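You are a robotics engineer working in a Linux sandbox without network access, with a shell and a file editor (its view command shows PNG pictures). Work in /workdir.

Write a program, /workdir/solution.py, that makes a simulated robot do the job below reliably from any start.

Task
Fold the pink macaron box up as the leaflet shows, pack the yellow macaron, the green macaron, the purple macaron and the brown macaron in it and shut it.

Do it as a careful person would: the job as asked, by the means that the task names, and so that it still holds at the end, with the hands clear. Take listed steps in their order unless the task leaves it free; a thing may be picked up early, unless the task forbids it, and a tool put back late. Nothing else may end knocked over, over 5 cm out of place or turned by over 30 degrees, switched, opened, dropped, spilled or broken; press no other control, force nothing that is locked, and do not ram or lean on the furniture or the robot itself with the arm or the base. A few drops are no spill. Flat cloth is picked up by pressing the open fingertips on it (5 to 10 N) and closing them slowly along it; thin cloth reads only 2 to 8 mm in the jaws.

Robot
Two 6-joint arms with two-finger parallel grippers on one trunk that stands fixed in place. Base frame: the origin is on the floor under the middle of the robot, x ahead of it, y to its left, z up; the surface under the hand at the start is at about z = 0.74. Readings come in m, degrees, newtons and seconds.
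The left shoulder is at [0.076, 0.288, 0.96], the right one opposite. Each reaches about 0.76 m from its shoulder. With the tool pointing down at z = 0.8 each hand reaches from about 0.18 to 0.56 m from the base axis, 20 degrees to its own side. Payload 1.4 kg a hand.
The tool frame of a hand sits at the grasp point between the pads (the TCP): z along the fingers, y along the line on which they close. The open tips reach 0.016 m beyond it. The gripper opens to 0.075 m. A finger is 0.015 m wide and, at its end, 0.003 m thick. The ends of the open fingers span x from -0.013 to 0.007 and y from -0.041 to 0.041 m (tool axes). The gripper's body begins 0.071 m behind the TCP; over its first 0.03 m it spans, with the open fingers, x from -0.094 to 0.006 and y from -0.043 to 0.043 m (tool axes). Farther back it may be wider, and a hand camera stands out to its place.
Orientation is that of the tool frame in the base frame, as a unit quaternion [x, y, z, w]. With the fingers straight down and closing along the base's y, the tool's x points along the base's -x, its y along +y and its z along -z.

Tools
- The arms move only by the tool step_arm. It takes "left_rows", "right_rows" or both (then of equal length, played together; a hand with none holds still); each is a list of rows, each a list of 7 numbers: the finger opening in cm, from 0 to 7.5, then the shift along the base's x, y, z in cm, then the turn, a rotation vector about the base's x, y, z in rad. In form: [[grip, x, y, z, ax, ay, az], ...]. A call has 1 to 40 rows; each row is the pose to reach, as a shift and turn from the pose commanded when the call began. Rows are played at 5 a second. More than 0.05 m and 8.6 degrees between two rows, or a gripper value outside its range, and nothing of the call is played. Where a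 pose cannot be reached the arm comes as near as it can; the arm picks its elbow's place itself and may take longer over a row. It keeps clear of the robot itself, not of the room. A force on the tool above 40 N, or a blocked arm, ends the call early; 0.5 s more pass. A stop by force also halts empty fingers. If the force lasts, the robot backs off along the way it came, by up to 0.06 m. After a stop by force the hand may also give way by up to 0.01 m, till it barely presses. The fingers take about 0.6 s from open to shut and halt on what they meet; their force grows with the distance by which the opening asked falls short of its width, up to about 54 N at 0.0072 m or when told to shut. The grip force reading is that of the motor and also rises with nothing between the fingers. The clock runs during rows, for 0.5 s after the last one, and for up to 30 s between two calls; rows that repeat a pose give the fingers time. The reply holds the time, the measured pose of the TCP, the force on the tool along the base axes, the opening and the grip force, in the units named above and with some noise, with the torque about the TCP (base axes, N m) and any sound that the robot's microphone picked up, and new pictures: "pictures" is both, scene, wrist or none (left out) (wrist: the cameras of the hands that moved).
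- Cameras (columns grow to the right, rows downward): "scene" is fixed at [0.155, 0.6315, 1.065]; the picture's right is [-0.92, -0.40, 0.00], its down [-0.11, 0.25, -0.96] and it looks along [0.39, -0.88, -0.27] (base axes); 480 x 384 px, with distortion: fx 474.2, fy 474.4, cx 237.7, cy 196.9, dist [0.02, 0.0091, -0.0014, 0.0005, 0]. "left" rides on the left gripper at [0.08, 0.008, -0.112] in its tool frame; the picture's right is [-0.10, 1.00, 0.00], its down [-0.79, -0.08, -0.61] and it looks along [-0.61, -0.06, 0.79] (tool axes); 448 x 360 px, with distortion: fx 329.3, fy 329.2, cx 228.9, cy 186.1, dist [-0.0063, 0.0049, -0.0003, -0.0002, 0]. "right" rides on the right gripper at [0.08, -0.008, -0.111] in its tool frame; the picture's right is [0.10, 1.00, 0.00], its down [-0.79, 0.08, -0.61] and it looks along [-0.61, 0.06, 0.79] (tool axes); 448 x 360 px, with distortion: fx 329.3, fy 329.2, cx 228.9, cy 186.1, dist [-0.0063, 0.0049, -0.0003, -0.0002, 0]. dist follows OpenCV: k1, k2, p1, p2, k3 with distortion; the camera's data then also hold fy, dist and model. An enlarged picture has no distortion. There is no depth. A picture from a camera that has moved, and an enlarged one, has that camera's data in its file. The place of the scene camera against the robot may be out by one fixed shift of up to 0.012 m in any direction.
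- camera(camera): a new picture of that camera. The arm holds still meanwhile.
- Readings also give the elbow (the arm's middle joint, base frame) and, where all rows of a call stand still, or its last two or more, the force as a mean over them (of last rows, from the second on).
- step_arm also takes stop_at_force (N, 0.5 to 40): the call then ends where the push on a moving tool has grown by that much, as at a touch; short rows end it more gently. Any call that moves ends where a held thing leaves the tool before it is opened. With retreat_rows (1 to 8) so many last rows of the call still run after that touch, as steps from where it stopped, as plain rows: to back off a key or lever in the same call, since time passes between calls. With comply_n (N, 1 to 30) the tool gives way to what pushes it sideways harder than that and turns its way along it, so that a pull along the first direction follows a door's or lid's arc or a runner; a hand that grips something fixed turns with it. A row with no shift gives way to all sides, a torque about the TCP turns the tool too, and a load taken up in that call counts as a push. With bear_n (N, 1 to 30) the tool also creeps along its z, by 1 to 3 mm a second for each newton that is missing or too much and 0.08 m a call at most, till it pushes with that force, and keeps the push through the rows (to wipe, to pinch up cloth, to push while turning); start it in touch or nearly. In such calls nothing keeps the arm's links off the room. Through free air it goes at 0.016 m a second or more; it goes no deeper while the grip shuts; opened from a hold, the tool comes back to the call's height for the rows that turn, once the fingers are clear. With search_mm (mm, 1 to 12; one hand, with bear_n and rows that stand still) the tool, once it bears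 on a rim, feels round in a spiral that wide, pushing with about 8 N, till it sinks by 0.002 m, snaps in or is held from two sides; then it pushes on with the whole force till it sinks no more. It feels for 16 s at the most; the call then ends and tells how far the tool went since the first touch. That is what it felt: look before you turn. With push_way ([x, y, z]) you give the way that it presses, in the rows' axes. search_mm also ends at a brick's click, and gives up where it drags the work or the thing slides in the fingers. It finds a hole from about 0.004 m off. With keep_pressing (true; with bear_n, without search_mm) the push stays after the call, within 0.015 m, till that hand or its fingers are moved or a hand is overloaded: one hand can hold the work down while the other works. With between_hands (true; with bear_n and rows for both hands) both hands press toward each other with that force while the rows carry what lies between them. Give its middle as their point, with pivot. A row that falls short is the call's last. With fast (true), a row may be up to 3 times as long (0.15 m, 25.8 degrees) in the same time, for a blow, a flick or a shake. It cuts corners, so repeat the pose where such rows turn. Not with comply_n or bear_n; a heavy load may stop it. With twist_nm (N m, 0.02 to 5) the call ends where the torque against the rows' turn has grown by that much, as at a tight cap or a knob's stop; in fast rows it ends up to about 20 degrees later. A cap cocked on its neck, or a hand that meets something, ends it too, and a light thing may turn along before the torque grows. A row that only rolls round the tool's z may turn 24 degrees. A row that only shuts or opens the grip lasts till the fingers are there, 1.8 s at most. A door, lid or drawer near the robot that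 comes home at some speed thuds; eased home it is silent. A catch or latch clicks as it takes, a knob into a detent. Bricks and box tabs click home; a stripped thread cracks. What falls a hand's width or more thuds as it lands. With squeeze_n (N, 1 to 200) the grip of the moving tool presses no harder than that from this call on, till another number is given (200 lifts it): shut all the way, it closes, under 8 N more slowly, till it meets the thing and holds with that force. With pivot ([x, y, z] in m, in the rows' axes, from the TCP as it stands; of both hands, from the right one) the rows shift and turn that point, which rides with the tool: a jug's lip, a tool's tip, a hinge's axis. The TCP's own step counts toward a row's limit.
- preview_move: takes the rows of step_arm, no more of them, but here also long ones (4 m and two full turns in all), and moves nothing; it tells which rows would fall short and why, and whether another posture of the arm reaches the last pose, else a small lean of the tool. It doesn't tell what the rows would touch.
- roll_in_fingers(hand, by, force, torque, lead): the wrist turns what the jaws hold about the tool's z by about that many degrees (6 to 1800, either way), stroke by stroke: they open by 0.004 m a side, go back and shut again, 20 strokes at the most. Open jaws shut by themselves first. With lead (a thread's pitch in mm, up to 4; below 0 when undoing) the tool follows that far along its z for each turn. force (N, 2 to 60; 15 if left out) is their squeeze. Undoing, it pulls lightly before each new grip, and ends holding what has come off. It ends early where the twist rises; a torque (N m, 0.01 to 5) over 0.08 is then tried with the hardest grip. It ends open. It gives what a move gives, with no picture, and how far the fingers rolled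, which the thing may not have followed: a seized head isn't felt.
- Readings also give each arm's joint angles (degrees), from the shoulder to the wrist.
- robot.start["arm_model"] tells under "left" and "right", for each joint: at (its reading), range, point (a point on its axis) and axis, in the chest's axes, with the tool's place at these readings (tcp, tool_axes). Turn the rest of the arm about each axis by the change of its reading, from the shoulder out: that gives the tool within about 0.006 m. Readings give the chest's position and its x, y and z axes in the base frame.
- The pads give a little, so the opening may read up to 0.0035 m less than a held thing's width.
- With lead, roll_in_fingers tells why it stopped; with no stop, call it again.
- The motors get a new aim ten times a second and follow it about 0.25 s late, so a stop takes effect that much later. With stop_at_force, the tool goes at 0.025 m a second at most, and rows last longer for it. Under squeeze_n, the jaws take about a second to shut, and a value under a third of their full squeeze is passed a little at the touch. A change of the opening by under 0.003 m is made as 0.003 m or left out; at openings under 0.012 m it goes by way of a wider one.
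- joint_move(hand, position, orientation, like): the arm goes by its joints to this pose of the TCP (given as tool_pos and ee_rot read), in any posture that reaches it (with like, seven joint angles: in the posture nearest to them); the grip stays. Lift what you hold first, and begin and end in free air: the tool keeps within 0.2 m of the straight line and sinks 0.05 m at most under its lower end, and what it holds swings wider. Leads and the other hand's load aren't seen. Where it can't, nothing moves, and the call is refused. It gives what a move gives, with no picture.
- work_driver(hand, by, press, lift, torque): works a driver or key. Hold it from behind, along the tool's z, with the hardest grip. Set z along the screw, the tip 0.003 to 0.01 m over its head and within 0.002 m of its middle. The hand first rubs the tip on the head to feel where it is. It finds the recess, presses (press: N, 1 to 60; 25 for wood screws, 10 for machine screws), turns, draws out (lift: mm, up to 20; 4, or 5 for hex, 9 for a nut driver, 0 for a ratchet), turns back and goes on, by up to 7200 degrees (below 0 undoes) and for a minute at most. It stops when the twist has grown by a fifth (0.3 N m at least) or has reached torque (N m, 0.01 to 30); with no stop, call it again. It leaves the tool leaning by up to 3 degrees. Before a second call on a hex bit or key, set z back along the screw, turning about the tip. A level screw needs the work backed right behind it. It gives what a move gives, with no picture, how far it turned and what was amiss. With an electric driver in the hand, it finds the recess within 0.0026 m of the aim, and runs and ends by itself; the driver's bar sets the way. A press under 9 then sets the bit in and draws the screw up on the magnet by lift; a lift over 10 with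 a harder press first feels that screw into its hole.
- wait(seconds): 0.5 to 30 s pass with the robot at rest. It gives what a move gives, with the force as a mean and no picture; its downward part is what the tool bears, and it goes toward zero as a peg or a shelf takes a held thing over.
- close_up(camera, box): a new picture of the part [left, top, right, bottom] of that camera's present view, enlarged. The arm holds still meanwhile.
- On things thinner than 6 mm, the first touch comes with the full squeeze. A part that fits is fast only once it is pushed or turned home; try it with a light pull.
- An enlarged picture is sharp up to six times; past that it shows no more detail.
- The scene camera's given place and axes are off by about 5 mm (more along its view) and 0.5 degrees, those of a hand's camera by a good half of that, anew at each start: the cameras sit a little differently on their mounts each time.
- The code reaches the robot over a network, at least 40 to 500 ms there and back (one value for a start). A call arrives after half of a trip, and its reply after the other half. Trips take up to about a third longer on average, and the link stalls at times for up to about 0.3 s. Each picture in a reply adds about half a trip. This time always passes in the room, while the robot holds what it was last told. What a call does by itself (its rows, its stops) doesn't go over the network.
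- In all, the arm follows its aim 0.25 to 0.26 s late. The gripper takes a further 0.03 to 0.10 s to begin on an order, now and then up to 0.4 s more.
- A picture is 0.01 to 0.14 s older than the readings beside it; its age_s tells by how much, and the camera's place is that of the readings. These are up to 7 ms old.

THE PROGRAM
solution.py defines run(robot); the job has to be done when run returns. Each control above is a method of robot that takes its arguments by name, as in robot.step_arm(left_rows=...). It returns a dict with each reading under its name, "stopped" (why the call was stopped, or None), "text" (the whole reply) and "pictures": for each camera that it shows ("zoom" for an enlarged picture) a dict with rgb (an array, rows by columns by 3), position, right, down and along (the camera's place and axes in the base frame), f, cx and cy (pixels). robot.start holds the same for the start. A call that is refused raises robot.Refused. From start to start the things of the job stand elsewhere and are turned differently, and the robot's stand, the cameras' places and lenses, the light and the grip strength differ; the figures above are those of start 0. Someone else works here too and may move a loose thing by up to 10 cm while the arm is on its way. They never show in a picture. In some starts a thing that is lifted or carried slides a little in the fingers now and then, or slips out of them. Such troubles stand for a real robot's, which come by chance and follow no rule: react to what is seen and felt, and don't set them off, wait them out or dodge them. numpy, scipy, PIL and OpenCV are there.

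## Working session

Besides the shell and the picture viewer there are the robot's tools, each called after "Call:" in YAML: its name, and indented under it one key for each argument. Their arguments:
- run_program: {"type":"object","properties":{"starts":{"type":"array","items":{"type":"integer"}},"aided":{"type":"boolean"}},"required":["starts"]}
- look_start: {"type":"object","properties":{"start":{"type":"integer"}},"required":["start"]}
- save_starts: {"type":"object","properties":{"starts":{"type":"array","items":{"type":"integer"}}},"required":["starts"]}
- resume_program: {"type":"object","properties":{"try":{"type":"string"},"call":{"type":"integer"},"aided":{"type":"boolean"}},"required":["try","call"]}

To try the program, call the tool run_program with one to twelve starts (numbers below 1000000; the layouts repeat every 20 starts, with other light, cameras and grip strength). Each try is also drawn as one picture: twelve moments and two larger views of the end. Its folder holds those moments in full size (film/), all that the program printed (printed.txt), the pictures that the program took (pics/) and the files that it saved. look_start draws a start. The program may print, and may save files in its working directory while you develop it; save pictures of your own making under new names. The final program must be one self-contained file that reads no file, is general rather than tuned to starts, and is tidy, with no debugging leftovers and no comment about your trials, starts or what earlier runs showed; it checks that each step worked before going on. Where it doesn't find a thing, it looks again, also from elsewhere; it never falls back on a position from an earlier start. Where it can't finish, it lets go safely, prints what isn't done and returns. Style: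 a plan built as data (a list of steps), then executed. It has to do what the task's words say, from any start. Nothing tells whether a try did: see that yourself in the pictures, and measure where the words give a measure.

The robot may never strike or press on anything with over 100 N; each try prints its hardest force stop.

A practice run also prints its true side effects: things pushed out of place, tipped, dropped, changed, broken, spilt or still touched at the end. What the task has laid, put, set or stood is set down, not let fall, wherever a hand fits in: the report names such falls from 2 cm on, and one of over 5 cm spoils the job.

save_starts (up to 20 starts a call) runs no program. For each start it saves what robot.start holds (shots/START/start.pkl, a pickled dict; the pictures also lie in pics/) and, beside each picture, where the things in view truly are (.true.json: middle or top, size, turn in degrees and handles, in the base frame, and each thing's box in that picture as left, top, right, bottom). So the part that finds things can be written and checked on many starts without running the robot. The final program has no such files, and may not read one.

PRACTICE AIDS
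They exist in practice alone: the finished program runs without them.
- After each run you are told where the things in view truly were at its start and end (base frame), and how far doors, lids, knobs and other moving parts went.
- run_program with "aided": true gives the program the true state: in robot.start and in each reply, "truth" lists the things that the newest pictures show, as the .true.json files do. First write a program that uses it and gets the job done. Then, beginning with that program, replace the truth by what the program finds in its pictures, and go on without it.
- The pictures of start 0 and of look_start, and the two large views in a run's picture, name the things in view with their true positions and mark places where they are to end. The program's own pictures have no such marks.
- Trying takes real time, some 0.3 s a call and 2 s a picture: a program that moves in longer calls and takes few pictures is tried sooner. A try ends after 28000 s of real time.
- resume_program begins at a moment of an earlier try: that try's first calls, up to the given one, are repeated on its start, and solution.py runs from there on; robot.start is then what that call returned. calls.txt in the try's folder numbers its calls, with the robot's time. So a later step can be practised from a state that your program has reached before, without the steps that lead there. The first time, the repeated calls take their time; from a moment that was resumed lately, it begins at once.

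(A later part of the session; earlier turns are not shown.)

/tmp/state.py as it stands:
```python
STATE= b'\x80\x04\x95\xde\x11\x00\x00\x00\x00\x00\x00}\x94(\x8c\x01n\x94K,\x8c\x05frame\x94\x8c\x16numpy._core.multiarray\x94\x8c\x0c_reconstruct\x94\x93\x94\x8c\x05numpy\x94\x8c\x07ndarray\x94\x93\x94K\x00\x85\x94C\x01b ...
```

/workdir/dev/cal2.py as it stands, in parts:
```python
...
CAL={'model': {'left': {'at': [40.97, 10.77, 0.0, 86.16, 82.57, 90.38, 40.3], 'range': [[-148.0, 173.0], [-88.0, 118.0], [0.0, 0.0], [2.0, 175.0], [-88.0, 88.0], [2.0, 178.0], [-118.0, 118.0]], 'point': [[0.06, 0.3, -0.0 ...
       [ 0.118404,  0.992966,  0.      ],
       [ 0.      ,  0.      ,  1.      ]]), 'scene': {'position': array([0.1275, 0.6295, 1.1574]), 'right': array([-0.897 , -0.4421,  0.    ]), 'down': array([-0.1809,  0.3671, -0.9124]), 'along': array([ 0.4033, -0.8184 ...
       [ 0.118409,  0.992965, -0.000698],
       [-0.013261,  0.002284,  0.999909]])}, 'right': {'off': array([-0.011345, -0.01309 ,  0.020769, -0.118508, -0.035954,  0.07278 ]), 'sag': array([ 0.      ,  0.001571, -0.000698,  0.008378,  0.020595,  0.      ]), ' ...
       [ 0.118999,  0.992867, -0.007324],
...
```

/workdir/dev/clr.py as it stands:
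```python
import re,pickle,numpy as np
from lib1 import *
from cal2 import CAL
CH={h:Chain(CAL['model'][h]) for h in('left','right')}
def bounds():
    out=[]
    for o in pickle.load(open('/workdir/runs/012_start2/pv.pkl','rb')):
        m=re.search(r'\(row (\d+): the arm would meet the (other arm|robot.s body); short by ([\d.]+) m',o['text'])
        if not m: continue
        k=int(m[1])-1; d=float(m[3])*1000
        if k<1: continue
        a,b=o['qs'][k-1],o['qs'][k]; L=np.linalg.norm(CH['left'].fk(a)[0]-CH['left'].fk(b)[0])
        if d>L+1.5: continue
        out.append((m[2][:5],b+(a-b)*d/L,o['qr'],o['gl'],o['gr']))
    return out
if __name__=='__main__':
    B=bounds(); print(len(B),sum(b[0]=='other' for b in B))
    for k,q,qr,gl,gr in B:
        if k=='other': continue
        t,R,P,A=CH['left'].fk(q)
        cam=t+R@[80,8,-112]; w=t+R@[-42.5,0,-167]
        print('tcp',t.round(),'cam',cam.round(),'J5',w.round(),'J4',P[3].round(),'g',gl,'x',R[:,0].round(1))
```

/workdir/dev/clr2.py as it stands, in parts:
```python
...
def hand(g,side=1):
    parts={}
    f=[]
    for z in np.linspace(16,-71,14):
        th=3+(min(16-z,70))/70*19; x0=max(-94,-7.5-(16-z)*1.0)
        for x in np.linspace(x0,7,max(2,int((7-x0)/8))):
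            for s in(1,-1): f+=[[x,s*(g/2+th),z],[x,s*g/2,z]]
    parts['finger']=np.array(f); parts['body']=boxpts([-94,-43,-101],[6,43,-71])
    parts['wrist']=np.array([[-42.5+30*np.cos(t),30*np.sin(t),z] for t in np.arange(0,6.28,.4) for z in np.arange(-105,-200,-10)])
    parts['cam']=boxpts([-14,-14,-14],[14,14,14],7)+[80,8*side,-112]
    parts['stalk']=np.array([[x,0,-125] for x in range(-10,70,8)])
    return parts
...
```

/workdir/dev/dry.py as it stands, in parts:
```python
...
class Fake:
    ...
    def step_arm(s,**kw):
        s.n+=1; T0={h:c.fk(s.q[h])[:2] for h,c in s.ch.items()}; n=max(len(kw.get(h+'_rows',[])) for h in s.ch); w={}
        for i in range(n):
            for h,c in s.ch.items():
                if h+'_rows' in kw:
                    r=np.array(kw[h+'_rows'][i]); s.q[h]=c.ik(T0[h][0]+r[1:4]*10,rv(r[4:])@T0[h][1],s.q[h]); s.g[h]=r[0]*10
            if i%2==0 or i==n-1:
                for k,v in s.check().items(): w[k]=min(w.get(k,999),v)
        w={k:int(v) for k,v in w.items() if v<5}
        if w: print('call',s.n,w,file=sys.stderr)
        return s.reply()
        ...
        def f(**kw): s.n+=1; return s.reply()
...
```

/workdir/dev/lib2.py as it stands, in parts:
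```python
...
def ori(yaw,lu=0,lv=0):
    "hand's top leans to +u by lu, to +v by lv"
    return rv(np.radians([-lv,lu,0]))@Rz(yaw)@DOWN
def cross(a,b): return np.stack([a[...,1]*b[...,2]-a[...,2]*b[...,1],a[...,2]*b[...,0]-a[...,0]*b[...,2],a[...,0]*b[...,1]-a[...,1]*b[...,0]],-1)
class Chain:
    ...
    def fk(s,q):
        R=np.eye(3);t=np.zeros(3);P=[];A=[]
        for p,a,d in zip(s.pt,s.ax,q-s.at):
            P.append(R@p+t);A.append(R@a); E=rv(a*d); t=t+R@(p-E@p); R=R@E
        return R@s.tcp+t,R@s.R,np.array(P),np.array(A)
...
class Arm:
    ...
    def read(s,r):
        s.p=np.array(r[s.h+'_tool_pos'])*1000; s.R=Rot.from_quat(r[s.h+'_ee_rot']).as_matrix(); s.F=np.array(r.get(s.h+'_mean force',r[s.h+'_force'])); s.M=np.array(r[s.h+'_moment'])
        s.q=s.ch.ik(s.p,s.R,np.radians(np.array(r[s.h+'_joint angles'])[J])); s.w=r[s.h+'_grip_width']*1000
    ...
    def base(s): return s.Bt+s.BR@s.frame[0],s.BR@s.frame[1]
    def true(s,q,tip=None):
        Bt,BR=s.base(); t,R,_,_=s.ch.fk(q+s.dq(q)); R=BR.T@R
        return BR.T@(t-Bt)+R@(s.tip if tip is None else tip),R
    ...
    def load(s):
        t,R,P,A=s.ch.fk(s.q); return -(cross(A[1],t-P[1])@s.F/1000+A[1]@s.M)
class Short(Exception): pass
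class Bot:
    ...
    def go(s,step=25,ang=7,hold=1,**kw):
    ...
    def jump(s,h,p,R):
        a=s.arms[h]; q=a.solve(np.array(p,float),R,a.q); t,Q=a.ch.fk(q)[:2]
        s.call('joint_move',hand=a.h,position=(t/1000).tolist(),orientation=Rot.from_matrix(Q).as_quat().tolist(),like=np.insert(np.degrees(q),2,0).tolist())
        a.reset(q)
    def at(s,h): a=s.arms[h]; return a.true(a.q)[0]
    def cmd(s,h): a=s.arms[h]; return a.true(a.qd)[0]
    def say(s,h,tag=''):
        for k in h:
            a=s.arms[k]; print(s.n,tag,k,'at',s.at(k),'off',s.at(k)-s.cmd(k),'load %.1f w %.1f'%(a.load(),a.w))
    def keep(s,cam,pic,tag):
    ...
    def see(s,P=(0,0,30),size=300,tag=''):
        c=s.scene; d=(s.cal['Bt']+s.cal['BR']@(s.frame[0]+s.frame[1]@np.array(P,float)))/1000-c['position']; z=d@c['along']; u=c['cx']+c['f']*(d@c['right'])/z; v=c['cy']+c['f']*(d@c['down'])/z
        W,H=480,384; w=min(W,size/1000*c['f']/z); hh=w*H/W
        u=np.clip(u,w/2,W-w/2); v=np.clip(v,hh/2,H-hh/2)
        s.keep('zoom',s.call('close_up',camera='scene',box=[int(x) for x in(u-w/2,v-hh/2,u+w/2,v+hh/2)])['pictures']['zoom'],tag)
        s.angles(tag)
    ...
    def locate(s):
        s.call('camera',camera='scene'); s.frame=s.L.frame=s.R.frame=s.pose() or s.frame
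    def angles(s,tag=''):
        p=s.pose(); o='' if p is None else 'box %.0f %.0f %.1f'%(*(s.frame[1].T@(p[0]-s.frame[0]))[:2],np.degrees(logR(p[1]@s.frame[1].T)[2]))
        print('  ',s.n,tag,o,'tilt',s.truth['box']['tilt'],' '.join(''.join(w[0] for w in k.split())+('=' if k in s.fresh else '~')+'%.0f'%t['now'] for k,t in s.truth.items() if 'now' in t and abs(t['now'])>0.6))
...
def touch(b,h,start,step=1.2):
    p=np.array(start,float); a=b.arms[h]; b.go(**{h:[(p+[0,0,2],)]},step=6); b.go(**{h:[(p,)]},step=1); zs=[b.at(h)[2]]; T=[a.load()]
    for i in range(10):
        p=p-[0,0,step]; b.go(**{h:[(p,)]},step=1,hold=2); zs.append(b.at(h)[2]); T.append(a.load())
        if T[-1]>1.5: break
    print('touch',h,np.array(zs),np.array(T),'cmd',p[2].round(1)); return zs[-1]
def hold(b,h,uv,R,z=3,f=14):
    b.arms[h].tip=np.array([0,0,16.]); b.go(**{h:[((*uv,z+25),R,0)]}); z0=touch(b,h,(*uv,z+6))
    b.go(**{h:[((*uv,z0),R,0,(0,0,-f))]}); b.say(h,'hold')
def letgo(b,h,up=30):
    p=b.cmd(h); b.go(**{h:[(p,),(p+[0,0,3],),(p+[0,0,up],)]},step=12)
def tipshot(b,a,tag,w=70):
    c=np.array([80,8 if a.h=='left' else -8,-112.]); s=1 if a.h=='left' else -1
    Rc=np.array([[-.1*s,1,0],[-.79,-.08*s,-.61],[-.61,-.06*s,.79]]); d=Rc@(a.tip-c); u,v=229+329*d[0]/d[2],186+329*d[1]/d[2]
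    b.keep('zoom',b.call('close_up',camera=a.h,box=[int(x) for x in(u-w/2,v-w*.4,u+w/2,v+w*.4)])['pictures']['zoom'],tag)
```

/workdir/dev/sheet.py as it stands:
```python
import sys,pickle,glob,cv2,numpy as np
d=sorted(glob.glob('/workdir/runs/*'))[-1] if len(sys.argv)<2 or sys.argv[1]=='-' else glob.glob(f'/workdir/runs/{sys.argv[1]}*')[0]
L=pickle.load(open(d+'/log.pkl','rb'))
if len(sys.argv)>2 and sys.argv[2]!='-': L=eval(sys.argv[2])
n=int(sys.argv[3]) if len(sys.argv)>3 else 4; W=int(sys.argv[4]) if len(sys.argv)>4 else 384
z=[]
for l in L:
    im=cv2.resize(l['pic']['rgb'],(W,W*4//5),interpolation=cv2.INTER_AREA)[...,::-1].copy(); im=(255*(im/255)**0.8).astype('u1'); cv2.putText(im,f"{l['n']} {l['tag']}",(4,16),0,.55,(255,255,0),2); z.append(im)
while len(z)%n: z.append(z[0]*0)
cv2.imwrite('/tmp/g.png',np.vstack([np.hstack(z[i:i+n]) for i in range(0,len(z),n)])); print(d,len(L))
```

View /tmp/g.png

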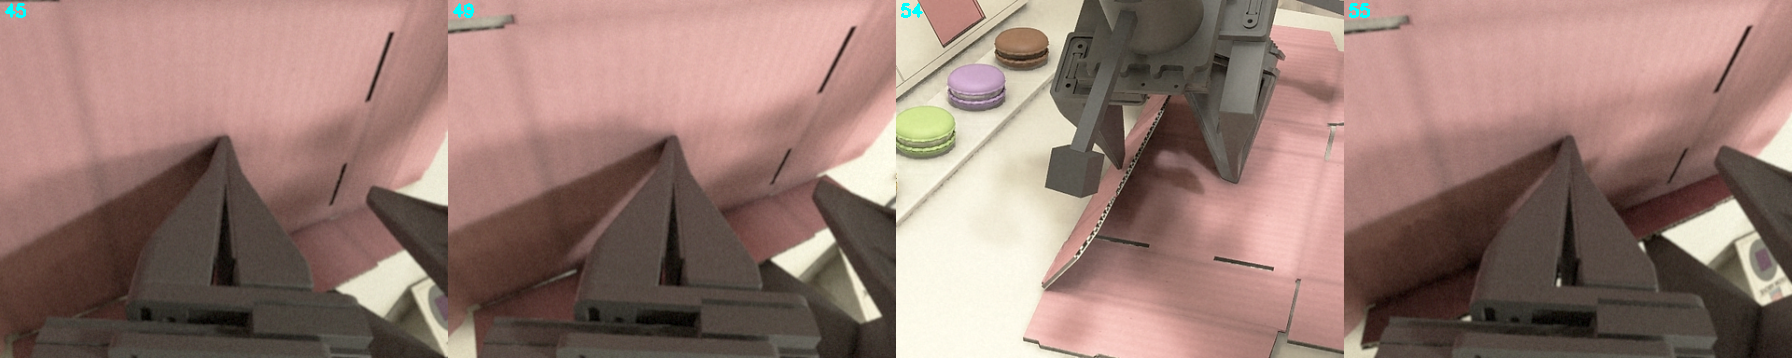

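```bash
cd /workdir/dev
cat > ops.py <<'E'
def meet(b,h,edge,n,push=3.5,hov=2.0):
    edge=np.array([*edge[:2],0.]); n=np.array([*n[:2],0.]); a=b.arms[h]
    z0=touch(b,h,edge-5*n+[0,0,7]); zc=z0+hov; log=[]
    for d,f in((-5,0),(-2,0),(1,0),(1,push*.5),(1,push)):
        for k in range(3):
            b.go(**{h:[(edge+d*n+[0,0,zc],None,None,f*n)]},step=1.5); e=b.at(h)[2]-z0-hov; log.append('%.1f/%.1f'%((b.at(h)-edge)@n,e+hov)); zc-=.6*e
            if abs(e)<.7: break
    print('meet',' '.join(log))
    b.go(**{h:[(edge+n+[0,0,zc-3],None,None,push*n)]},step=1,hold=2); b.say(h,'seated')
    return z0,zc
Z=np.array([0,0,1.])
def cs(t): return np.cos(np.radians(t)),np.sin(np.radians(t))
def other(h): return 'R' if h=='L' else 'L'
def ang(b,h,name,w=140): tipshot(b,b.arms[h],name,w); return b.truth[name]['now']
def pry(b,h,name,c,n,R,O,tip,push=14,top=36,hf=26):
    a=b.arms[h]; k=other(h); H=b.cmd(k); c=np.array([*c,0.]); n=np.array([*n,0.]); a.tip=np.array(tip,float)
    b.go(**{h:[(c+(R+7)*n+85*Z,O,75),(c+(R+7)*n+25*Z,)]})
    for att in range(3):
        z0,zc=meet(b,h,c+R*n,-n,3)
        def arc(t,f=push): C,S=cs(t); return (c+(R-1)*C*n+(z0+(R-1)*S)*Z,O,75,-f*C*n+(-f*S+min(push*.28,t*.52*R/48-4))*Z)
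        b.go(**{h:[arc(0)],k:[(H,None,None,push*.4*n-hf*Z)]})
        b.go(**{h:[arc(t) for t in np.linspace(0,top,6)[1:]]},step=3); m=ang(b,h,name)
        b.go(**{h:[arc(top,0),(c+(R+13)*n+R*.5*Z,),(c+(R+9)*n+(z0+4)*Z,),(c+(R+4)*n+(z0+2.5)*Z,)],k:[(H,None,None,-hf*Z)]},step=6); r=ang(b,h,name); print('pry',name,m,r)
        if r>5: break
    else: raise Short
    b.mem['z0']=z0
def under(b,h,name,c,n,R,f=8,lam=7):
    c=np.array([*c,0.]); n=np.array([*n,0.]); z0=b.mem['z0']; Cl,Sl=cs(lam)
    def u(t,d,k): C,S=cs(t); return (c+(R*C+1.5*S-d*Sl)*n+(z0+1.5+R*S-1.5*C-d*Cl)*Z,None,None,-f*k*n+f*k*.3*C*Z)
    b.go(**{h:[(c+(R-2.5)*n+(z0+2.5)*Z,None,None,-f*.6*n)]},step=2)
    b.go(**{h:[u(t,d*R/48,k) for t,d,k in((15,6,.9),(22,7,1),(30,8,1),(42,10,1),(58,12,.8))]},step=3); b.say(h,ang(b,h,name))
def over(b,h,name,c,n,r,ts,f,back=True):
    c=np.array([*c,0.]); n=np.array([*n,0.]); z0=b.mem['z0']
    def p(t,r,f): C,S=cs(t); return (c+(r*C+1.5*S)*n+(z0+1.5+r*S-1.5*C)*Z,None,None,f*(-S*n+C*Z))
    b.go(**{h:[p(t,r,f if t<140 else f+2) for t in ts]},step=3); b.say(h,ang(b,h,name))
    if back: b.go(**{h:[p(t,r+2,0) for t in ts[::-1] if t>85]+[(c+12*n+(r+40)*Z,)]},step=8); b.see(tag=name)
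HOLD={'R':((-12,-20),ori(0,-12,-28)),'L':((-12,20),ori(0,-12,28))}
def pin(b,h):
    uv,O=HOLD[h]; b.locate(); b.arms[h].tip=np.array([0,0,16.]); b.go(**{h:[((*uv,90),O,0)]}); hold(b,h,uv,O,f=26); b.locate()
def away(b,h):
    s=1 if h=='L' else -1; p=b.cmd(h); b.go(**{h:[(p,),(p+[0,0,3],)]},step=12); b.arms[h].tip=np.array([0,0,16.]); p=b.cmd(h); b.go(**{h:[((*p[:2],max(p[2],100)),),((0,s*130,150),ori(0))]})
def start(b): b.jump('L',(60,120,150),ori(-90)); b.jump('R',(0,-130,150),ori(0))
def side(b,s,V=35):
    name='left side' if s>0 else 'right side'; c=(s*71.5,V); n=(s,0); b.locate()
    pry(b,'L',name,c,n,48,ori(-90,s*7,30),(7,s*37.5,16)); under(b,'L',name,c,n,48); over(b,'L',name,c,n,38,(75,90,105,120,135,150,160,168),5)
def drag(b,h,d):
    H=b.cmd(h); d=np.array([*d,0.]); b.go(**{h:[(H,None,None,-8*Z),(H+d,None,None,5*d/np.linalg.norm(d)-8*Z),(H+d,None,None,-8*Z)]},step=4); b.see(tag='drag'); letgo(b,h,20)
def ear(b,h,s,end=135,r=36):
    w=1 if h=='L' else -1; name=('left ' if s>0 else 'right ')+('front' if w>0 else 'back')+' ear'; a=b.arms[h]; a.tip=np.array([0,0,16.]); b.locate(); O=ori(-90*w,0,28*w)
    def p(e,z=33,f=2,r=r): C,S=cs(e); return ((s*(71.5-r*S),w*(73+r*C),z),O,0,(-s*f*C,-w*f*S,0))
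    b.go(**{h:[((*b.cmd(h)[:2],max(b.cmd(h)[2],90)),),p(-72,90,0,40),p(-72,33,0,40)]}); b.say(h,ang(b,h,name,200))
    b.go(**{h:[p(e) for e in range(-60,91,15)]},step=5); b.say(h,ang(b,h,name,200))
    b.go(**{h:[p(e) for e in np.linspace(90,end,5)]},step=4); b.say(h,ang(b,h,name,200)); b.angles()
    b.go(**{h:[p(e,f=0) for e in np.linspace(end,60,5)]+[p(60,75,0)]},step=10); b.see(tag=name)
def play(b,steps):
    for i,(f,*a) in enumerate(steps):
        if i<b.mem.get('next',0): continue
        b.mem['next']=i; print('== step',i,f.__name__,a,'at call',b.n); f(b,*a)
    b.mem['next']=len(steps); print('== end at call',b.n)
E
cat > e12.py <<'E'
def main(b):
    play(b,[(start,),(pin,'R'),(side,1),(drag,'R',(25,0)),(pin,'R'),(side,-1),(ear,'L',-1),(ear,'L',1),(away,'L'),(away,'R'),(pin,'L'),(ear,'R',-1),(ear,'R',1),(away,'R'),(away,'L')])
E
N=40 ./mk ops.py e12.py
```

```text
calls 121
```

```bash
cd /workdir/dev; sed -i "s/return b.truth\[name\]\['now'\]/return 10 if type(b.robot).__name__=='Fake' else b.truth[name]['now']/" ops.py
python3 - <<'E'
s=open('dry.py').read()
s=s.replace("if w: print('call',s.n,w,file=sys.stderr)","if w: s.bad.append((s.n,w))").replace("s.n=0\n","s.n=0; s.bad=[]\n")
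s+="""
import re
st=[(int(l.split()[-1]),l[3:50]) for l in o.getvalue().split('\\n') if l.startswith('==')]
for (n0,t),(n1,_) in zip(st or [(0,'')],st[1:]+[(9999,'')]):
    w={}
    for n,d in f.bad:
        if n0<n<=n1:
            for k,v in d.items():
                if v<w.get(k,(99,))[0]: w[k]=(v,n-n0)
    if w: print(t,w)
"""
open('dry.py','w').write(s)
E
N=40 ./mk ops.py e12.py
```

```text
calls 182

step 5 side [-1] at call 81 {'plat': (-8, 32)}
step 6 ear ['L', -1] at call 121 {'plat': (-4, 2)}
```

Call:
run_program:
  starts: [2]
  aided: true

```text
start 2: the program ran to its end; ended at 176 s after 117 calls; force stops 0; side effects: mac box is still touched; picture: runs/025_start2/film.png
truly, at the start (base frame, m): pink macaron box middle [0.332, -0.008, 0.741], turned -173.0 degrees; macaron middle [0.535, 0.101, 0.757], turned 91.0 degrees; pink macaron box inside top [0.332, -0.009, 0.743], turned -173.0 degrees; macaron middle [0.537, 0.021, 0.757], turned 131.0 degrees; macaron middle [0.538, -0.059, 0.757], turned 171.0 degrees; macaron middle [0.54, -0.139, 0.757], turned -149.0 degrees; pink macaron box back wall middle [0.343, -0.108, 0.741], turned to -0.0 degrees (shut 90.0, open 0.0); pink macaron box right back ear middle [0.249, -0.118, 0.741], turned to 0.0 degrees (shut 90.0, open 0.0); pink macaron box lid middle [0.355, -0.203, 0.741], turned to 0.0 degrees (shut 90.0, open 0.0); pink macaron box right lid wing middle [0.27, -0.216, 0.741], turned to 0.0 degrees (shut 90.0, open 0.0); pink macaron box right side middle [0.237, -0.019, 0.741], turned to -0.0 degrees (shut 90.0, open 0.0); pink macaron box left back ear middle [0.438, -0.096, 0.741], turned to 0.0 degrees (shut 90.0, open 0.0); pink macaron box left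 lid wing middle [0.44, -0.196, 0.741], turned to 0.0 degrees (shut 90.0, open 0.0); pink macaron box right front ear middle [0.225, 0.083, 0.741], turned to -0.0 degrees (shut 90.0, open 0.0); pink macaron box left side middle [0.427, 0.003, 0.741], turned to -0.0 degrees (shut 90.0, open 0.0); pink macaron box front wall middle [0.32, 0.092, 0.741], turned to -0.0 degrees (shut 90.0, open 0.0)
truly, at the end (base frame, m): pink macaron box middle [0.359, 0.005, 0.741], turned -177.0 degrees; macaron middle [0.535, 0.101, 0.757], turned 91.0 degrees; pink macaron box inside top [0.359, 0.003, 0.743], turned -177.0 degrees; macaron middle [0.537, 0.021, 0.757], turned 131.0 degrees; macaron middle [0.538, -0.059, 0.757], turned 171.0 degrees; macaron middle [0.54, -0.139, 0.757], turned -149.0 degrees; pink macaron box right side middle [0.263, 0.0, 0.741], turned to 0.1 degrees (shut 90.0, open 0.0); pink macaron box right front ear middle [0.259, 0.102, 0.742], turned to -0.0 degrees (shut 90.0, open 0.0); pink macaron box back wall middle [0.364, -0.096, 0.742], turned to 0.3 degrees (shut 90.0, open 0.0); pink macaron box left side middle [0.436, 0.008, 0.765], turned to 75.6 degrees (shut 90.0, open 0.0); pink macaron box right back ear middle [0.268, -0.1, 0.742], turned to 0.2 degrees (shut 90.0, open 0.0); pink macaron box left back ear middle [0.442, -0.092, 0.765], turned to -1.0 degrees (shut 90.0, open 0.0); pink macaron box front wall middle [0.354, 0.105, 0.742], turned to 0.5 degrees (shut 90.0, open 0.0); pink macaron box wall top middle [0.353, 0.133, 0.742], turned to 0.0 degrees (shut 90.0, open 0.0); pink macaron box left front ear middle [0.432, 0.111, 0.765], turned to -1.0 degrees (shut 90.0, open 0.0); pink macaron box inner wall middle [0.352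, 0.16, 0.742], turned to 0.0 degrees (shut 90.0, open 0.0)
truly, parts that move: pink macaron box back wall turns from 90 (shut) to 0 (open) degrees: -0 at the start, -0 to 0.3 on the way, 0.3 at the end; pink macaron box right back ear turns from 90 (shut) to 0 (open) degrees: 0 at the start, 0 to 0.2 on the way, 0.2 at the end; pink macaron box lid turns from 90 (shut) to 0 (open) degrees: 0 at the start, -0.1 to 0 on the way, -0.1 at the end; pink macaron box right lid wing turns from 90 (shut) to 0 (open) degrees: 0 at the start, 0 to 0 on the way, 0 at the end; pink macaron box right side turns from 90 (shut) to 0 (open) degrees: -0 at the start, -0 to 0.6 on the way, 0.1 at the end; pink macaron box left back ear turns from 90 (shut) to 0 (open) degrees: 0 at the start, -8.5 to 0.1 on the way, -1 at the end; pink macaron box left lid wing turns from 90 (shut) to 0 (open) degrees: 0 at the start, 0 to 0 on the way, 0 at the end; pink macaron box right front ear turns from 90 (shut) to 0 (open) degrees: -0 at the start, -0 to -0 on the way, -0 at the end
== step 0 start [] at call 0
== step 1 pin ['R'] at call 2
touch R [8.2 6.7 5.5 4.6 4.4 3.9] [0.7 0.7 0.5 0.9 1.4 2.6] cmd 3.0
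13 hold R at [-16.3 -23.8  -2.6] off [-4.3 -3.7 -6.5] load 9.0 w 0.0
== step 2 side [1] at call 14
touch L [5.7 4.8 3.7 2.6 1.8] [-0.1  1.   0.4  0.7  1.7] cmd 2.2
meet -4.1/1.3 -0.6/1.5 0.6/1.4 1.4/2.0 2.1/1.8
28 seated L at [117.1  35.3   1.4] off [-1.4  0.3 -0.6] load 2.1 w 75.0
pry left side 28.6 9.0
36 47.7 L at [99.1 35.6 30.5] off [ 2.3  0.5 -0.8] load 1.0 w 75.0
38 138.2 L at [51.  30.4 15.7] off [16.4 -4.6  3. ] load 4.9 w 75.0
   40 left side box -1 1 0.2 tilt 0 lbe=-1 ls=76 lfe=-1
== step 3 drag ['R', (25, 0)] at call 40
   42 drag box 22 4 -0.8 tilt 0 lbe=-1 ls=76 lfe=-1
== step 4 pin ['R'] at call 43
touch R [8.3 6.4 4.9 4.6 4.6 3.9] [0.5 0.8 0.3 1.3 1.5 2. ] cmd 3.0
54 hold R at [-17.2 -24.3  -2.8] off [-5.2 -4.3 -6.7] load 9.4 w 0.0
== step 5 side [-1] at call 55
touch L [5.3 4.3 3.2 2.3 2. ] [0.9 0.6 0.7 1.2 1.8] cmd 2.2
meet -6.3/1.3 -2.0/1.0 -0.2/3.7 -1.3/1.8 -0.2/1.1 0.2/2.4 0.9/1.9 1.8/2.2
72 seated L at [-118.4   35.6    1.5] off [0.2 0.6 0.1] load 3.5 w 75.0
pry right side 0.1 0.1
touch L [5.6 5.3 3.1 2.1] [0.9 0.9 0.4 1.8] cmd 3.4
meet -6.6/0.7 -5.4/2.3 -2.5/1.8 0.5/2.1 2.6/2.0 5.5/1.1 5.4/3.4 5.7/2.0
91 seated L at [-114.1   35.     2. ] off [ 4.5 -0.   0.5] load 2.0 w 75.0
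pry right side 0.1 0.1
touch L [6.2 4.1 3.4 2. ] [1.  1.  0.9 1.5] cmd 3.4
meet -5.3/2.2 -3.4/1.3 -1.9/2.5 -0.3/0.5 1.2/3.0 1.4/1.0 4.5/4.1 4.1/1.7 7.2/1.7
111 seated L at [-112.7   34.5    1.9] off [ 5.9 -0.5  0.9] load 3.0 w 75.0
pry right side 0.1 0.1
SHORT
116  L at [-124.8   36.3    2.5] off [-1.3  1.2 -2. ] load -0.2 w 75.0
116  R at [-12.5 -21.1  -1.9] off [-0.4 -0.5 -5.8] load 8.9 w 0.0
   117  box 6 4 -3.1 tilt 0 lbe=-1 ls=76 lfe=-1
```

```bash
cd /workdir/dev; cat > pr <<'E'
#!/bin/bash
grep -v '^touch\|^meet' $(ls -d /workdir/runs/* | tail -1)/printed.txt | head -${1:-40}
E
chmod +x pr; ./pr 30
```

```text
== step 0 start [] at call 0
== step 1 pin ['R'] at call 2
13 hold R at [-16.3 -23.8  -2.6] off [-4.3 -3.7 -6.5] load 9.0 w 0.0
== step 2 side [1] at call 14
28 seated L at [117.1  35.3   1.4] off [-1.4  0.3 -0.6] load 2.1 w 75.0
pry left side 28.6 9.0
36 47.7 L at [99.1 35.6 30.5] off [ 2.3  0.5 -0.8] load 1.0 w 75.0
38 138.2 L at [51.  30.4 15.7] off [16.4 -4.6  3. ] load 4.9 w 75.0
   40 left side box -1 1 0.2 tilt 0 lbe=-1 ls=76 lfe=-1
== step 3 drag ['R', (25, 0)] at call 40
   42 drag box 22 4 -0.8 tilt 0 lbe=-1 ls=76 lfe=-1
== step 4 pin ['R'] at call 43
54 hold R at [-17.2 -24.3  -2.8] off [-5.2 -4.3 -6.7] load 9.4 w 0.0
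== step 5 side [-1] at call 55
72 seated L at [-118.4   35.6    1.5] off [0.2 0.6 0.1] load 3.5 w 75.0
pry right side 0.1 0.1
91 seated L at [-114.1   35.     2. ] off [ 4.5 -0.   0.5] load 2.0 w 75.0
pry right side 0.1 0.1
111 seated L at [-112.7   34.5    1.9] off [ 5.9 -0.5  0.9] load 3.0 w 75.0
pry right side 0.1 0.1
SHORT
116  L at [-124.8   36.3    2.5] off [-1.3  1.2 -2. ] load -0.2 w 75.0
116  R at [-12.5 -21.1  -1.9] off [-0.4 -0.5 -5.8] load 8.9 w 0.0
   117  box 6 4 -3.1 tilt 0 lbe=-1 ls=76 lfe=-1
```

```bash
cd /workdir/dev; cat > /tmp/a.py <<'E'
import sys,pickle; sys.path.insert(0,'/workdir/dev')
exec(open('/workdir/dev/cal2.py').read()); STATE=None; exec(open('/workdir/dev/lib2.py').read())
import glob
d=glob.glob(f'/workdir/runs/{sys.argv[1]}*')[0]; L=pickle.load(open(d+'/log.pkl','rb')); S=pickle.load(open(d+'/states.pkl','rb'))
for l in L:
    if not int(sys.argv[2])<=l['n']<=int(sys.argv[3]): continue
    o=[]
    for h,k in(('left','L'),('right','R')):
        a=Arm(h,l['read'],CAL); a.frame=S[l['n']]['frame']; a.tip=S[l['n']][k]['tip']; p,R=a.true(a.q); z=-R[:,2]
        o.append(f"{k} {p} lean {np.degrees(np.arctan2(z[:2],z[2]))} yaw {np.degrees(np.arctan2(-R[1,0],-R[0,0])):.0f} F{a.F}")
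    print(l['n'],*o)
E
python3 /tmp/a.py 023 30 58; python3 /tmp/a.py 025 30 42
```

```text
31 L [111.5  34.9   9.4] lean [ 8.8 29.9] yaw -87 F[14.2  1.6 -4.3] R [-12.3 -23.8   0.2] lean [  0.4 -28.3] yaw 0 F[-3.5 -6.6 26.4]
33 L [107.4  36.6  21.7] lean [ 8.1 29.3] yaw -87 F[12.5  1.3 -3.5] R [-12.6 -23.    0. ] lean [  0.5 -28.3] yaw 0 F[-7.1 -5.1 30.2]
35 L [121.6  33.9   3.2] lean [ 8.1 29.9] yaw -88 F[ 5.7 -2.3 -1.4] R [-15.1 -23.7  -1.7] lean [  1.1 -27.9] yaw 0 F[ 0.  -6.  28.6]
38 L [99.7 34.2 30.3] lean [ 6.8 29.8] yaw -88 F[ 9.   2.6 -2.1] R [-15.3 -23.7  -1.7] lean [  1.2 -27.9] yaw 0 F[ 0.  -6.6 29.4]
40 L [83.1 34.  39.5] lean [ 7.2 30. ] yaw -87 F[ 8.4  0.1 -0.6] R [-15.3 -23.5  -1.7] lean [  1.2 -27.9] yaw 0 F[ 0.9 -5.5 28.2]
42 L [69.4 33.6 40. ] lean [ 8.4 30.4] yaw -87 F[ 7.8  0.  -0.6] R [-15.3 -23.5  -1.7] lean [  1.2 -27.9] yaw 0 F[ 0.1 -6.6 28.2]
44 L [66.9 33.5 39.4] lean [ 7.  30.4] yaw -88 F[9.7 0.9 0.7] R [-15.4 -23.5  -1.7] lean [  1.2 -27.9] yaw 0 F[-0.9 -5.4 28.9]
46 L [66.1 32.8 38.1] lean [ 4.4 30.1] yaw -89 F[11.3  2.9  1.6] R [-15.3 -23.6  -1.2] lean [  1.1 -27.9] yaw 0 F[-1.7 -5.1 29.2]
48 L [65.4 32.  34.2] lean [ 2.6 30.4] yaw -90 F[9.9 2.  2.9] R [-15.3 -23.5  -1.2] lean [  1.1 -27.9] yaw 0 F[-1.4 -6.  28.5]
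49 L [65.4 32.  34.2] lean [ 2.6 30.4] yaw -90 F[9.9 2.  2.9] R [-15.3 -23.5  -1.2] lean [  1.1 -27.9] yaw 0 F[-1.4 -6.  28.5]
51 L [64.3 30.6 27. ] lean [ 1.5 30.4] yaw -90 F[8.3 2.9 6.2] R [-15.6 -24.   -1.9] lean [  0.9 -27.9] yaw 0 F[-2.7 -3.  28.7]
53 L [64.3 30.3 21.7] lean [ 0.8 30.4] yaw -91 F[8.1 3.2 7. ] R [-15.5 -23.9  -1.9] lean [  0.8 -27.9] yaw 0 F[-2.3 -2.9 29.5]
55 L [64.3 29.6 17.7] lean [ 0.6 30.5] yaw -91 F[8.5 3.1 6.3] R [-15.5 -23.9  -1.9] lean [  0.9 -28. ] yaw 0 F[-2.3 -3.3 28.7]
56 L [64.3 29.6 17.7] lean [ 0.6 30.5] yaw -91 F[8.5 3.1 6.3] R [-15.5 -23.9  -1.9] lean [  0.9 -28. ] yaw 0 F[-2.3 -3.3 28.7]
58 L [80.8 33.3 75.3] lean [ 7.5 29.9] yaw -88 F[ 0.4 -0.9 -3. ] R [-16.8 -22.6  -1.2] lean [  1.1 -28.5] yaw 0 F[-0.2 -2.9 27.9]
31 L [107.1  36.6  24.2] lean [ 7.8 30.1] yaw -87 F[13.9  0.1 -1.3] R [-13.1 -22.7   0.3] lean [-12.8 -28.3] yaw -4 F[-5.8 -4.6 27.9]
33 L [121.3  35.5   3.2] lean [ 8.4 29.9] yaw -88 F[ 5.1 -1.7 -1.9] R [-15.6 -23.7  -1.8] lean [-12.4 -28. ] yaw -4 F[-0.8 -5.  26. ]
36 L [99.1 35.6 30.5] lean [ 7.1 30. ] yaw -87 F[11.3  0.1 -1.9] R [-15.7 -23.7  -1.8] lean [-12.4 -28. ] yaw -4 F[ 0.1 -5.7 26.9]
38 L [51.  30.4 15.7] lean [ 3.8 30.7] yaw -90 F[ 3.4  2.  11.9] R [-15.7 -23.6  -1.8] lean [-12.4 -28. ] yaw -4 F[-0.6 -5.  26.9]
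40 L [84.6 35.4 77.5] lean [ 7.5 30. ] yaw -88 F[-0.9 -0.7 -3.3] R [-15.8 -23.5  -1.8] lean [-12.4 -28. ] yaw -4 F[-0.7 -4.9 25.7]
42 L [84.9 35.5 78.5] lean [ 7.4 29.9] yaw -88 F[ 0.5 -1.6 -2.7] R [ 10.9 -18.9   2.8] lean [-12.6 -29.2] yaw -3 F[-3.1 -2.4 10.2]
```

```bash
cd /workdir/dev; sed -i 's/x0=max(-94,-7.5-(16-z)\*1.0)/x0=max(-94,-11-(16-z)*1.2)/' clr2.py
python3 - <<'E'
s=open('lib2.py').read()
s=s.replace("""class Short(Exception): pass""","""    def felt(s):
        "force the tip exerts, and where the tip then is"
        t,R,P,A=s.ch.fk(s.q); tau=-(cross(A,t-P)@s.F/1000+A@s.M); Jt=cross(A,t+R@s.tip-P)@s.base()[1]/1000
        w=1/np.array([.4,.6,.6,.15,.13,.1]); f=np.linalg.lstsq(Jt*w[:,None],(tau-FRIC*s.sgn)*w,rcond=None)[0]
        return f,s.true(s.q-abs(s.sag)*(Jt@f))[0],tau
FRIC=np.array([.49,0,.84,.2,.165,.115])
class Short(Exception): pass""")
s=s.replace("""a=s.arms[k]; print(s.n,tag,k,'at',s.at(k),'off',s.at(k)-s.cmd(k),'load %.1f w %.1f'%(a.load(),a.w))""","""a=s.arms[k]; f,p,_=a.felt(); print(s.n,tag,k,'at',p,'off',p-s.cmd(k),'f',f,'ff',a.f,'w %.0f'%a.w)""")
open('lib2.py','w').write(s)
E
cat > e11.py <<'E'
def main(b):
    s=-1;V=35;h='L';k='R';name='right side';R=48;push=14;hf=26;O=ori(-90,s*7,30); b.locate()
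    a=b.arms[h]; H=b.cmd(k); c=np.array([s*71.5,V,0.]); n=np.array([s,0,0.]); a.tip=np.array([7,s*37.5,16])
    b.go(**{h:[(c+(R+7)*n+85*Z,O,75),(c+(R+7)*n+25*Z,)]}); b.say('LR')
    z0,zc=meet(b,h,c+R*n,-n,3); ang(b,h,name,30)
    def arc(t,f=push): C,S=cs(t); return (c+(R-1)*C*n+(z0+(R-1)*S)*Z,O,75,-f*C*n+(-f*S+min(push*.28,t*.52*R/48-4))*Z)
    for f in(7,10,14):
        b.go(**{h:[arc(0,f)],k:[(H,None,None,f*.4*n-hf*Z)]}); b.say('LR',ang(b,h,name,30))
    for t in(3,6,9,12,16,22):
        b.go(**{h:[arc(t)]},step=3); b.say('L',ang(b,h,name,30))
    b.locate(); b.say('R')
E
RES="025 55" ./mk ops.py e11.py
```

```text
calls 103
```

Call:
resume_program:
  try: "025_start2"
  call: 55
  aided: true

```text
start 2: the program ran to its end; ended at 130 s after 41 calls; force stops 0; side effects: mac box is still touched; mac box right side is still touched; picture: runs/026_start2/film.png
truly, at the start (base frame, m): pink macaron box middle [0.332, -0.008, 0.741], turned -173.0 degrees; macaron middle [0.535, 0.101, 0.757], turned 91.0 degrees; pink macaron box inside top [0.332, -0.009, 0.743], turned -173.0 degrees; macaron middle [0.537, 0.021, 0.757], turned 131.0 degrees; macaron middle [0.538, -0.059, 0.757], turned 171.0 degrees; macaron middle [0.54, -0.139, 0.757], turned -149.0 degrees; pink macaron box back wall middle [0.343, -0.108, 0.741], turned to -0.0 degrees (shut 90.0, open 0.0); pink macaron box right back ear middle [0.249, -0.118, 0.741], turned to 0.0 degrees (shut 90.0, open 0.0); pink macaron box lid middle [0.355, -0.203, 0.741], turned to 0.0 degrees (shut 90.0, open 0.0); pink macaron box right lid wing middle [0.27, -0.216, 0.741], turned to 0.0 degrees (shut 90.0, open 0.0); pink macaron box right side middle [0.237, -0.019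, 0.741], turned to -0.0 degrees (shut 90.0, open 0.0); pink macaron box left back ear middle [0.438, -0.096, 0.741], turned to 0.0 degrees (shut 90.0, open 0.0); pink macaron box left lid wing middle [0.44, -0.196, 0.741], turned to 0.0 degrees (shut 90.0, open 0.0); pink macaron box right front ear middle [0.225, 0.083, 0.741], turned to -0.0 degrees (shut 90.0, open 0.0); pink macaron box left side middle [0.427, 0.003, 0.741], turned to -0.0 degrees (shut 90.0, open 0.0); pink macaron box front wall middle [0.32, 0.092, 0.741], turned to -0.0 degrees (shut 90.0, open 0.0)
truly, at the end (base frame, m): pink macaron box middle [0.357, 0.004, 0.741], turned -176.0 degrees; macaron middle [0.535, 0.101, 0.757], turned 91.0 degrees; pink macaron box inside top [0.357, 0.002, 0.743], turned -176.0 degrees; macaron middle [0.537, 0.021, 0.757], turned 131.0 degrees; macaron middle [0.538, -0.059, 0.757], turned 171.0 degrees; macaron middle [0.54, -0.139, 0.757], turned -149.0 degrees; pink macaron box right side middle [0.262, -0.003, 0.748], turned to 15.2 degrees (shut 90.0, open 0.0); pink macaron box right front ear middle [0.255, 0.099, 0.748], turned to -0.0 degrees (shut 90.0, open 0.0); pink macaron box back wall middle [0.364, -0.097, 0.741], turned to 0.2 degrees (shut 90.0, open 0.0); pink macaron box left side middle [0.434, 0.009, 0.765], turned to 75.6 degrees (shut 90.0, open 0.0); pink macaron box front wall middle [0.35, 0.104, 0.742], turned to 0.0 degrees (shut 90.0, open 0.0); pink macaron box right back ear middle [0.269, -0.103, 0.748], turned to 0.1 degrees (shut 90.0, open 0.0); pink macaron box left back ear middle [0.441, -0.091, 0.764], turned to -1.0 degrees (shut 90.0, open 0.0); pink macaron box wall top middle [0.348, 0.132, 0.742], turned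 to 0.0 degrees (shut 90.0, open 0.0); pink macaron box inner wall middle [0.346, 0.159, 0.742], turned to 0.0 degrees (shut 90.0, open 0.0); pink macaron box left front ear middle [0.428, 0.111, 0.765], turned to -1.0 degrees (shut 90.0, open 0.0)
truly, parts that move: pink macaron box back wall turns from 90 (shut) to 0 (open) degrees: -0 at the start, -0 to 0.2 on the way, 0.2 at the end; pink macaron box right back ear turns from 90 (shut) to 0 (open) degrees: 0 at the start, 0 to 0.2 on the way, 0.1 at the end; pink macaron box lid turns from 90 (shut) to 0 (open) degrees: 0 at the start, -0.1 to 0 on the way, -0.1 at the end; pink macaron box right lid wing turns from 90 (shut) to 0 (open) degrees: 0 at the start, 0 to 0 on the way, 0 at the end; pink macaron box right side turns from 90 (shut) to 0 (open) degrees: -0 at the start, -0 to 15.2 on the way, 15.2 at the end; pink macaron box left back ear turns from 90 (shut) to 0 (open) degrees: 0 at the start, -8.5 to 0.1 on the way, -1 at the end; pink macaron box left lid wing turns from 90 (shut) to 0 (open) degrees: 0 at the start, 0 to 0 on the way, 0 at the end; pink macaron box right front ear turns from 90 (shut) to 0 (open) degrees: -0 at the start, -0 to -0 on the way, -0 at the end
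57  L at [-127.7   36.8   22.8] off [-1.2  1.8 -2.1] f [-0.3  1.   0.7] ff [0. 0. 0.] w 75
57  R at [-16.2 -19.4   5.1] off [-4.2  1.2  1.2] f [  1.3   4.5 -25.9] ff [  0.   0. -26.] w 0
touch L [5.3 4.3 3.3 2.3 2. ] [0.9 0.5 0.8 1.2 1.9] cmd 2.2
meet -6.5/1.2 -5.3/2.8 -5.7/1.6 -1.7/1.2 -0.9/3.2 -1.6/1.7 -0.3/0.5 0.3/3.4 0.1/1.0 1.1/1.5 1.5/2.7 1.4/1.8
76 seated L at [-120.5   35.2    2.3] off [-1.9  0.1  0.6] f [  1.8  -3.8 -14.4] ff [3. 0. 0.] w 75
79 0.1 L at [-121.3   34.8    3. ] off [-2.8 -0.2  1. ] f [ 4.4 -0.9 -7.3] ff [ 7.  0. -4.] w 75
79 0.1 R at [-18.4 -20.6   3.1] off [-6.3  0.  -0.8] f [  1.1   5.  -27. ] ff [ -2.8   0.  -26. ] w 0
81 0.1 L at [-122.8   34.1    3.6] off [-4.2 -0.9  1.5] f [ 7.   0.1 -8.9] ff [10.  0. -4.] w 75
81 0.1 R at [-16.8 -19.6   4.4] off [-4.7  1.1  0.5] f [ -1.7   3.  -27.7] ff [ -4.   0. -26.] w 0
83 0.2 L at [-125.8   37.3    2.7] off [-7.3  2.3  0.7] f [12.  -5.  -8.4] ff [14.  0. -4.] w 75
83 0.2 R at [-18.5 -20.6   3.1] off [-6.5  0.  -0.9] f [ -0.    6.9 -29. ] ff [ -5.6   0.  -26. ] w 0
85 0.2 L at [-123.9   37.     3.7] off [-5.4  1.9 -0.8] f [11.5 -0.4  0.2] ff [14.   0.  -3.2] w 75
87 2.7 L at [-119.7   37.7    5.9] off [-1.4  2.7 -1. ] f [8.5 1.9 1.2] ff [13.9  0.  -2.3] w 75
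89 4.7 L at [-120.1   40.7    6.9] off [-2.2  5.6 -2.5] f [ 9.9 -1.3  2.3] ff [13.8  0.  -1.5] w 75
91 7.6 L at [-119.1   41.3    9.2] off [-1.6  6.3 -2.6] f [ 9.3 -1.6  2.1] ff [13.7  0.  -0.7] w 75
93 11.7 L at [-117.6   40.9   13.2] off [-0.9  5.9 -1.8] f [8.9 0.  2.4] ff [13.5  0.   0.1] w 75
95 15.2 L at [-115.9   43.7   15.9] off [-0.8  8.7 -3.7] f [ 9.2 -2.1  2.3] ff [13.   0.  -1.3] w 75
96  R at [-17.1 -20.7   3.5] off [-1.8  3.5 -0.4] f [ -1.8   3.6 -25.9] ff [ -5.6   0.  -26. ] w 0
```

```bash
cd /workdir/dev; python3 sheet.py - - 5 320
```

```text
/workdir/runs/026_start2 10
```

View /tmp/g.png

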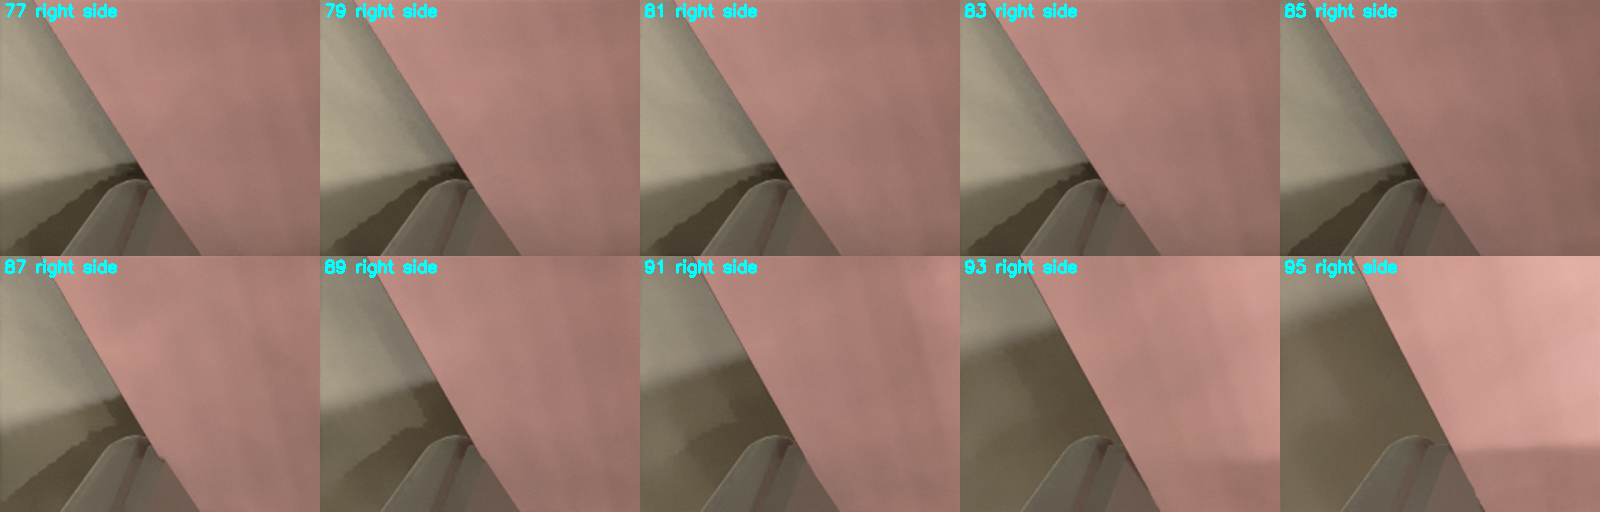

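```bash
cd /workdir/dev; python3 - <<'E'
s=open('ops.py').read()
a=s.index('def pry('); e=s.index('HOLD=')
s=s[:a]+'''def track(b,h,pts,step=3,gain=.8,lim=(30,30,6),d=None,talk=False):
    a=b.arms[h]; d=np.zeros(3) if d is None else d
    for p,*w in pts:
        b.go(**{h:[(p+d,*w)]},step=step); f,q,_=a.felt(); d=np.clip(d+gain*(p-q),-np.array(lim),lim)
        if talk: print('     track',q,'err',q-p,'f',f)
    return d
def pry(b,h,name,c,n,R,O,tip,push=16,top=34,hf=29):
    a=b.arms[h]; k=other(h); H=b.cmd(k); c=np.array([*c,0.]); n=np.array([*n,0.]); a.tip=np.array(tip,float)
    b.go(**{h:[(c+(R+7)*n+85*Z,O,75),(c+(R+7)*n+25*Z,)]})
    for att in range(3):
        z0,zc=meet(b,h,c+R*n,-n,3)
        def arc(z,f=push): S=z/R; C=np.sqrt(1-S*S); return (c+(R-1)*C*n+(z0+z)*Z,O,75,-f*C*n+(-f*S+np.interp(z,[0,14],[-3,push*.25]))*Z)
        b.go(**{h:[arc(0)],k:[(H,None,None,push*.45*n-hf*Z)]},hold=2)
        b.go(**{h:[arc(z) for z in np.r_[np.arange(.4,6,.4),np.arange(6,R*cs(top)[1],1.2)]]},step=3); m=ang(b,h,name); b.say(h+k,m)
        b.go(**{h:[arc(R*cs(top)[1],0),(c+(R+13)*n+R*.5*Z,),(c+(R+9)*n+(z0+4)*Z,),(c+(R+4)*n+(z0+2.5)*Z,)],k:[(H,None,None,-hf*Z)]},step=6); r=ang(b,h,name); print('pry',name,m,r)
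        if r>5: break
    else: raise Short
    b.mem['z0']=z0
def under(b,h,name,c,n,R,f=8,lam=7):
    c=np.array([*c,0.]); n=np.array([*n,0.]); z0=b.mem['z0']; Cl,Sl=cs(lam)
    def u(t,d,k): C,S=cs(t); return (c+(R*C+1.5*S-d*Sl)*n+(z0+1.5+R*S-1.5*C-d*Cl)*Z,None,None,-f*k*n+f*k*.3*C*Z)
    b.go(**{h:[(c+(R-2.5)*n+(z0+2.5)*Z,None,None,-f*.6*n)]},step=2)
    b.go(**{h:[u(t,d*R/48,k) for t,d,k in((15,6,.9),(22,7,1),(30,8,1),(42,10,1),(58,12,.8))]},step=3); b.say(h,ang(b,h,name))
def over(b,h,name,c,n,r,ts,f,back=True):
    c=np.array([*c,0.]); n=np.array([*n,0.]); z0=b.mem['z0']
    def p(t,r,f): C,S=cs(t); return (c+(r*C+1.5*S)*n+(z0+1.5+r*S-1.5*C)*Z,None,None,f*(-S*n+C*Z))
    track(b,h,[p(t,r,np.interp(t,[130,150],[f,f+3])) for t in ts],talk=True); b.say(h,ang(b,h,name))
    if back: b.go(**{h:[p(t,r+2,0) for t in ts[::-1] if t>85]+[(c+12*n+(r+40)*Z,)]},step=8); b.see(tag=name)
'''+s[e:]
s=s.replace("(75,90,105,120,135,150,160,168)","(75,95,115,132,144,153,160,162)")
open('ops.py','w').write(s)
E
N=40 ./mk ops.py e12.py
```

```text
calls 196

step 4 pin ['R'] at call 71 {'hands': (3, 2)}
step 5 side [-1] at call 88 {'plat': (-8, 32)}
step 6 ear ['L', -1] at call 135 {'plat': (-4, 2)}
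```

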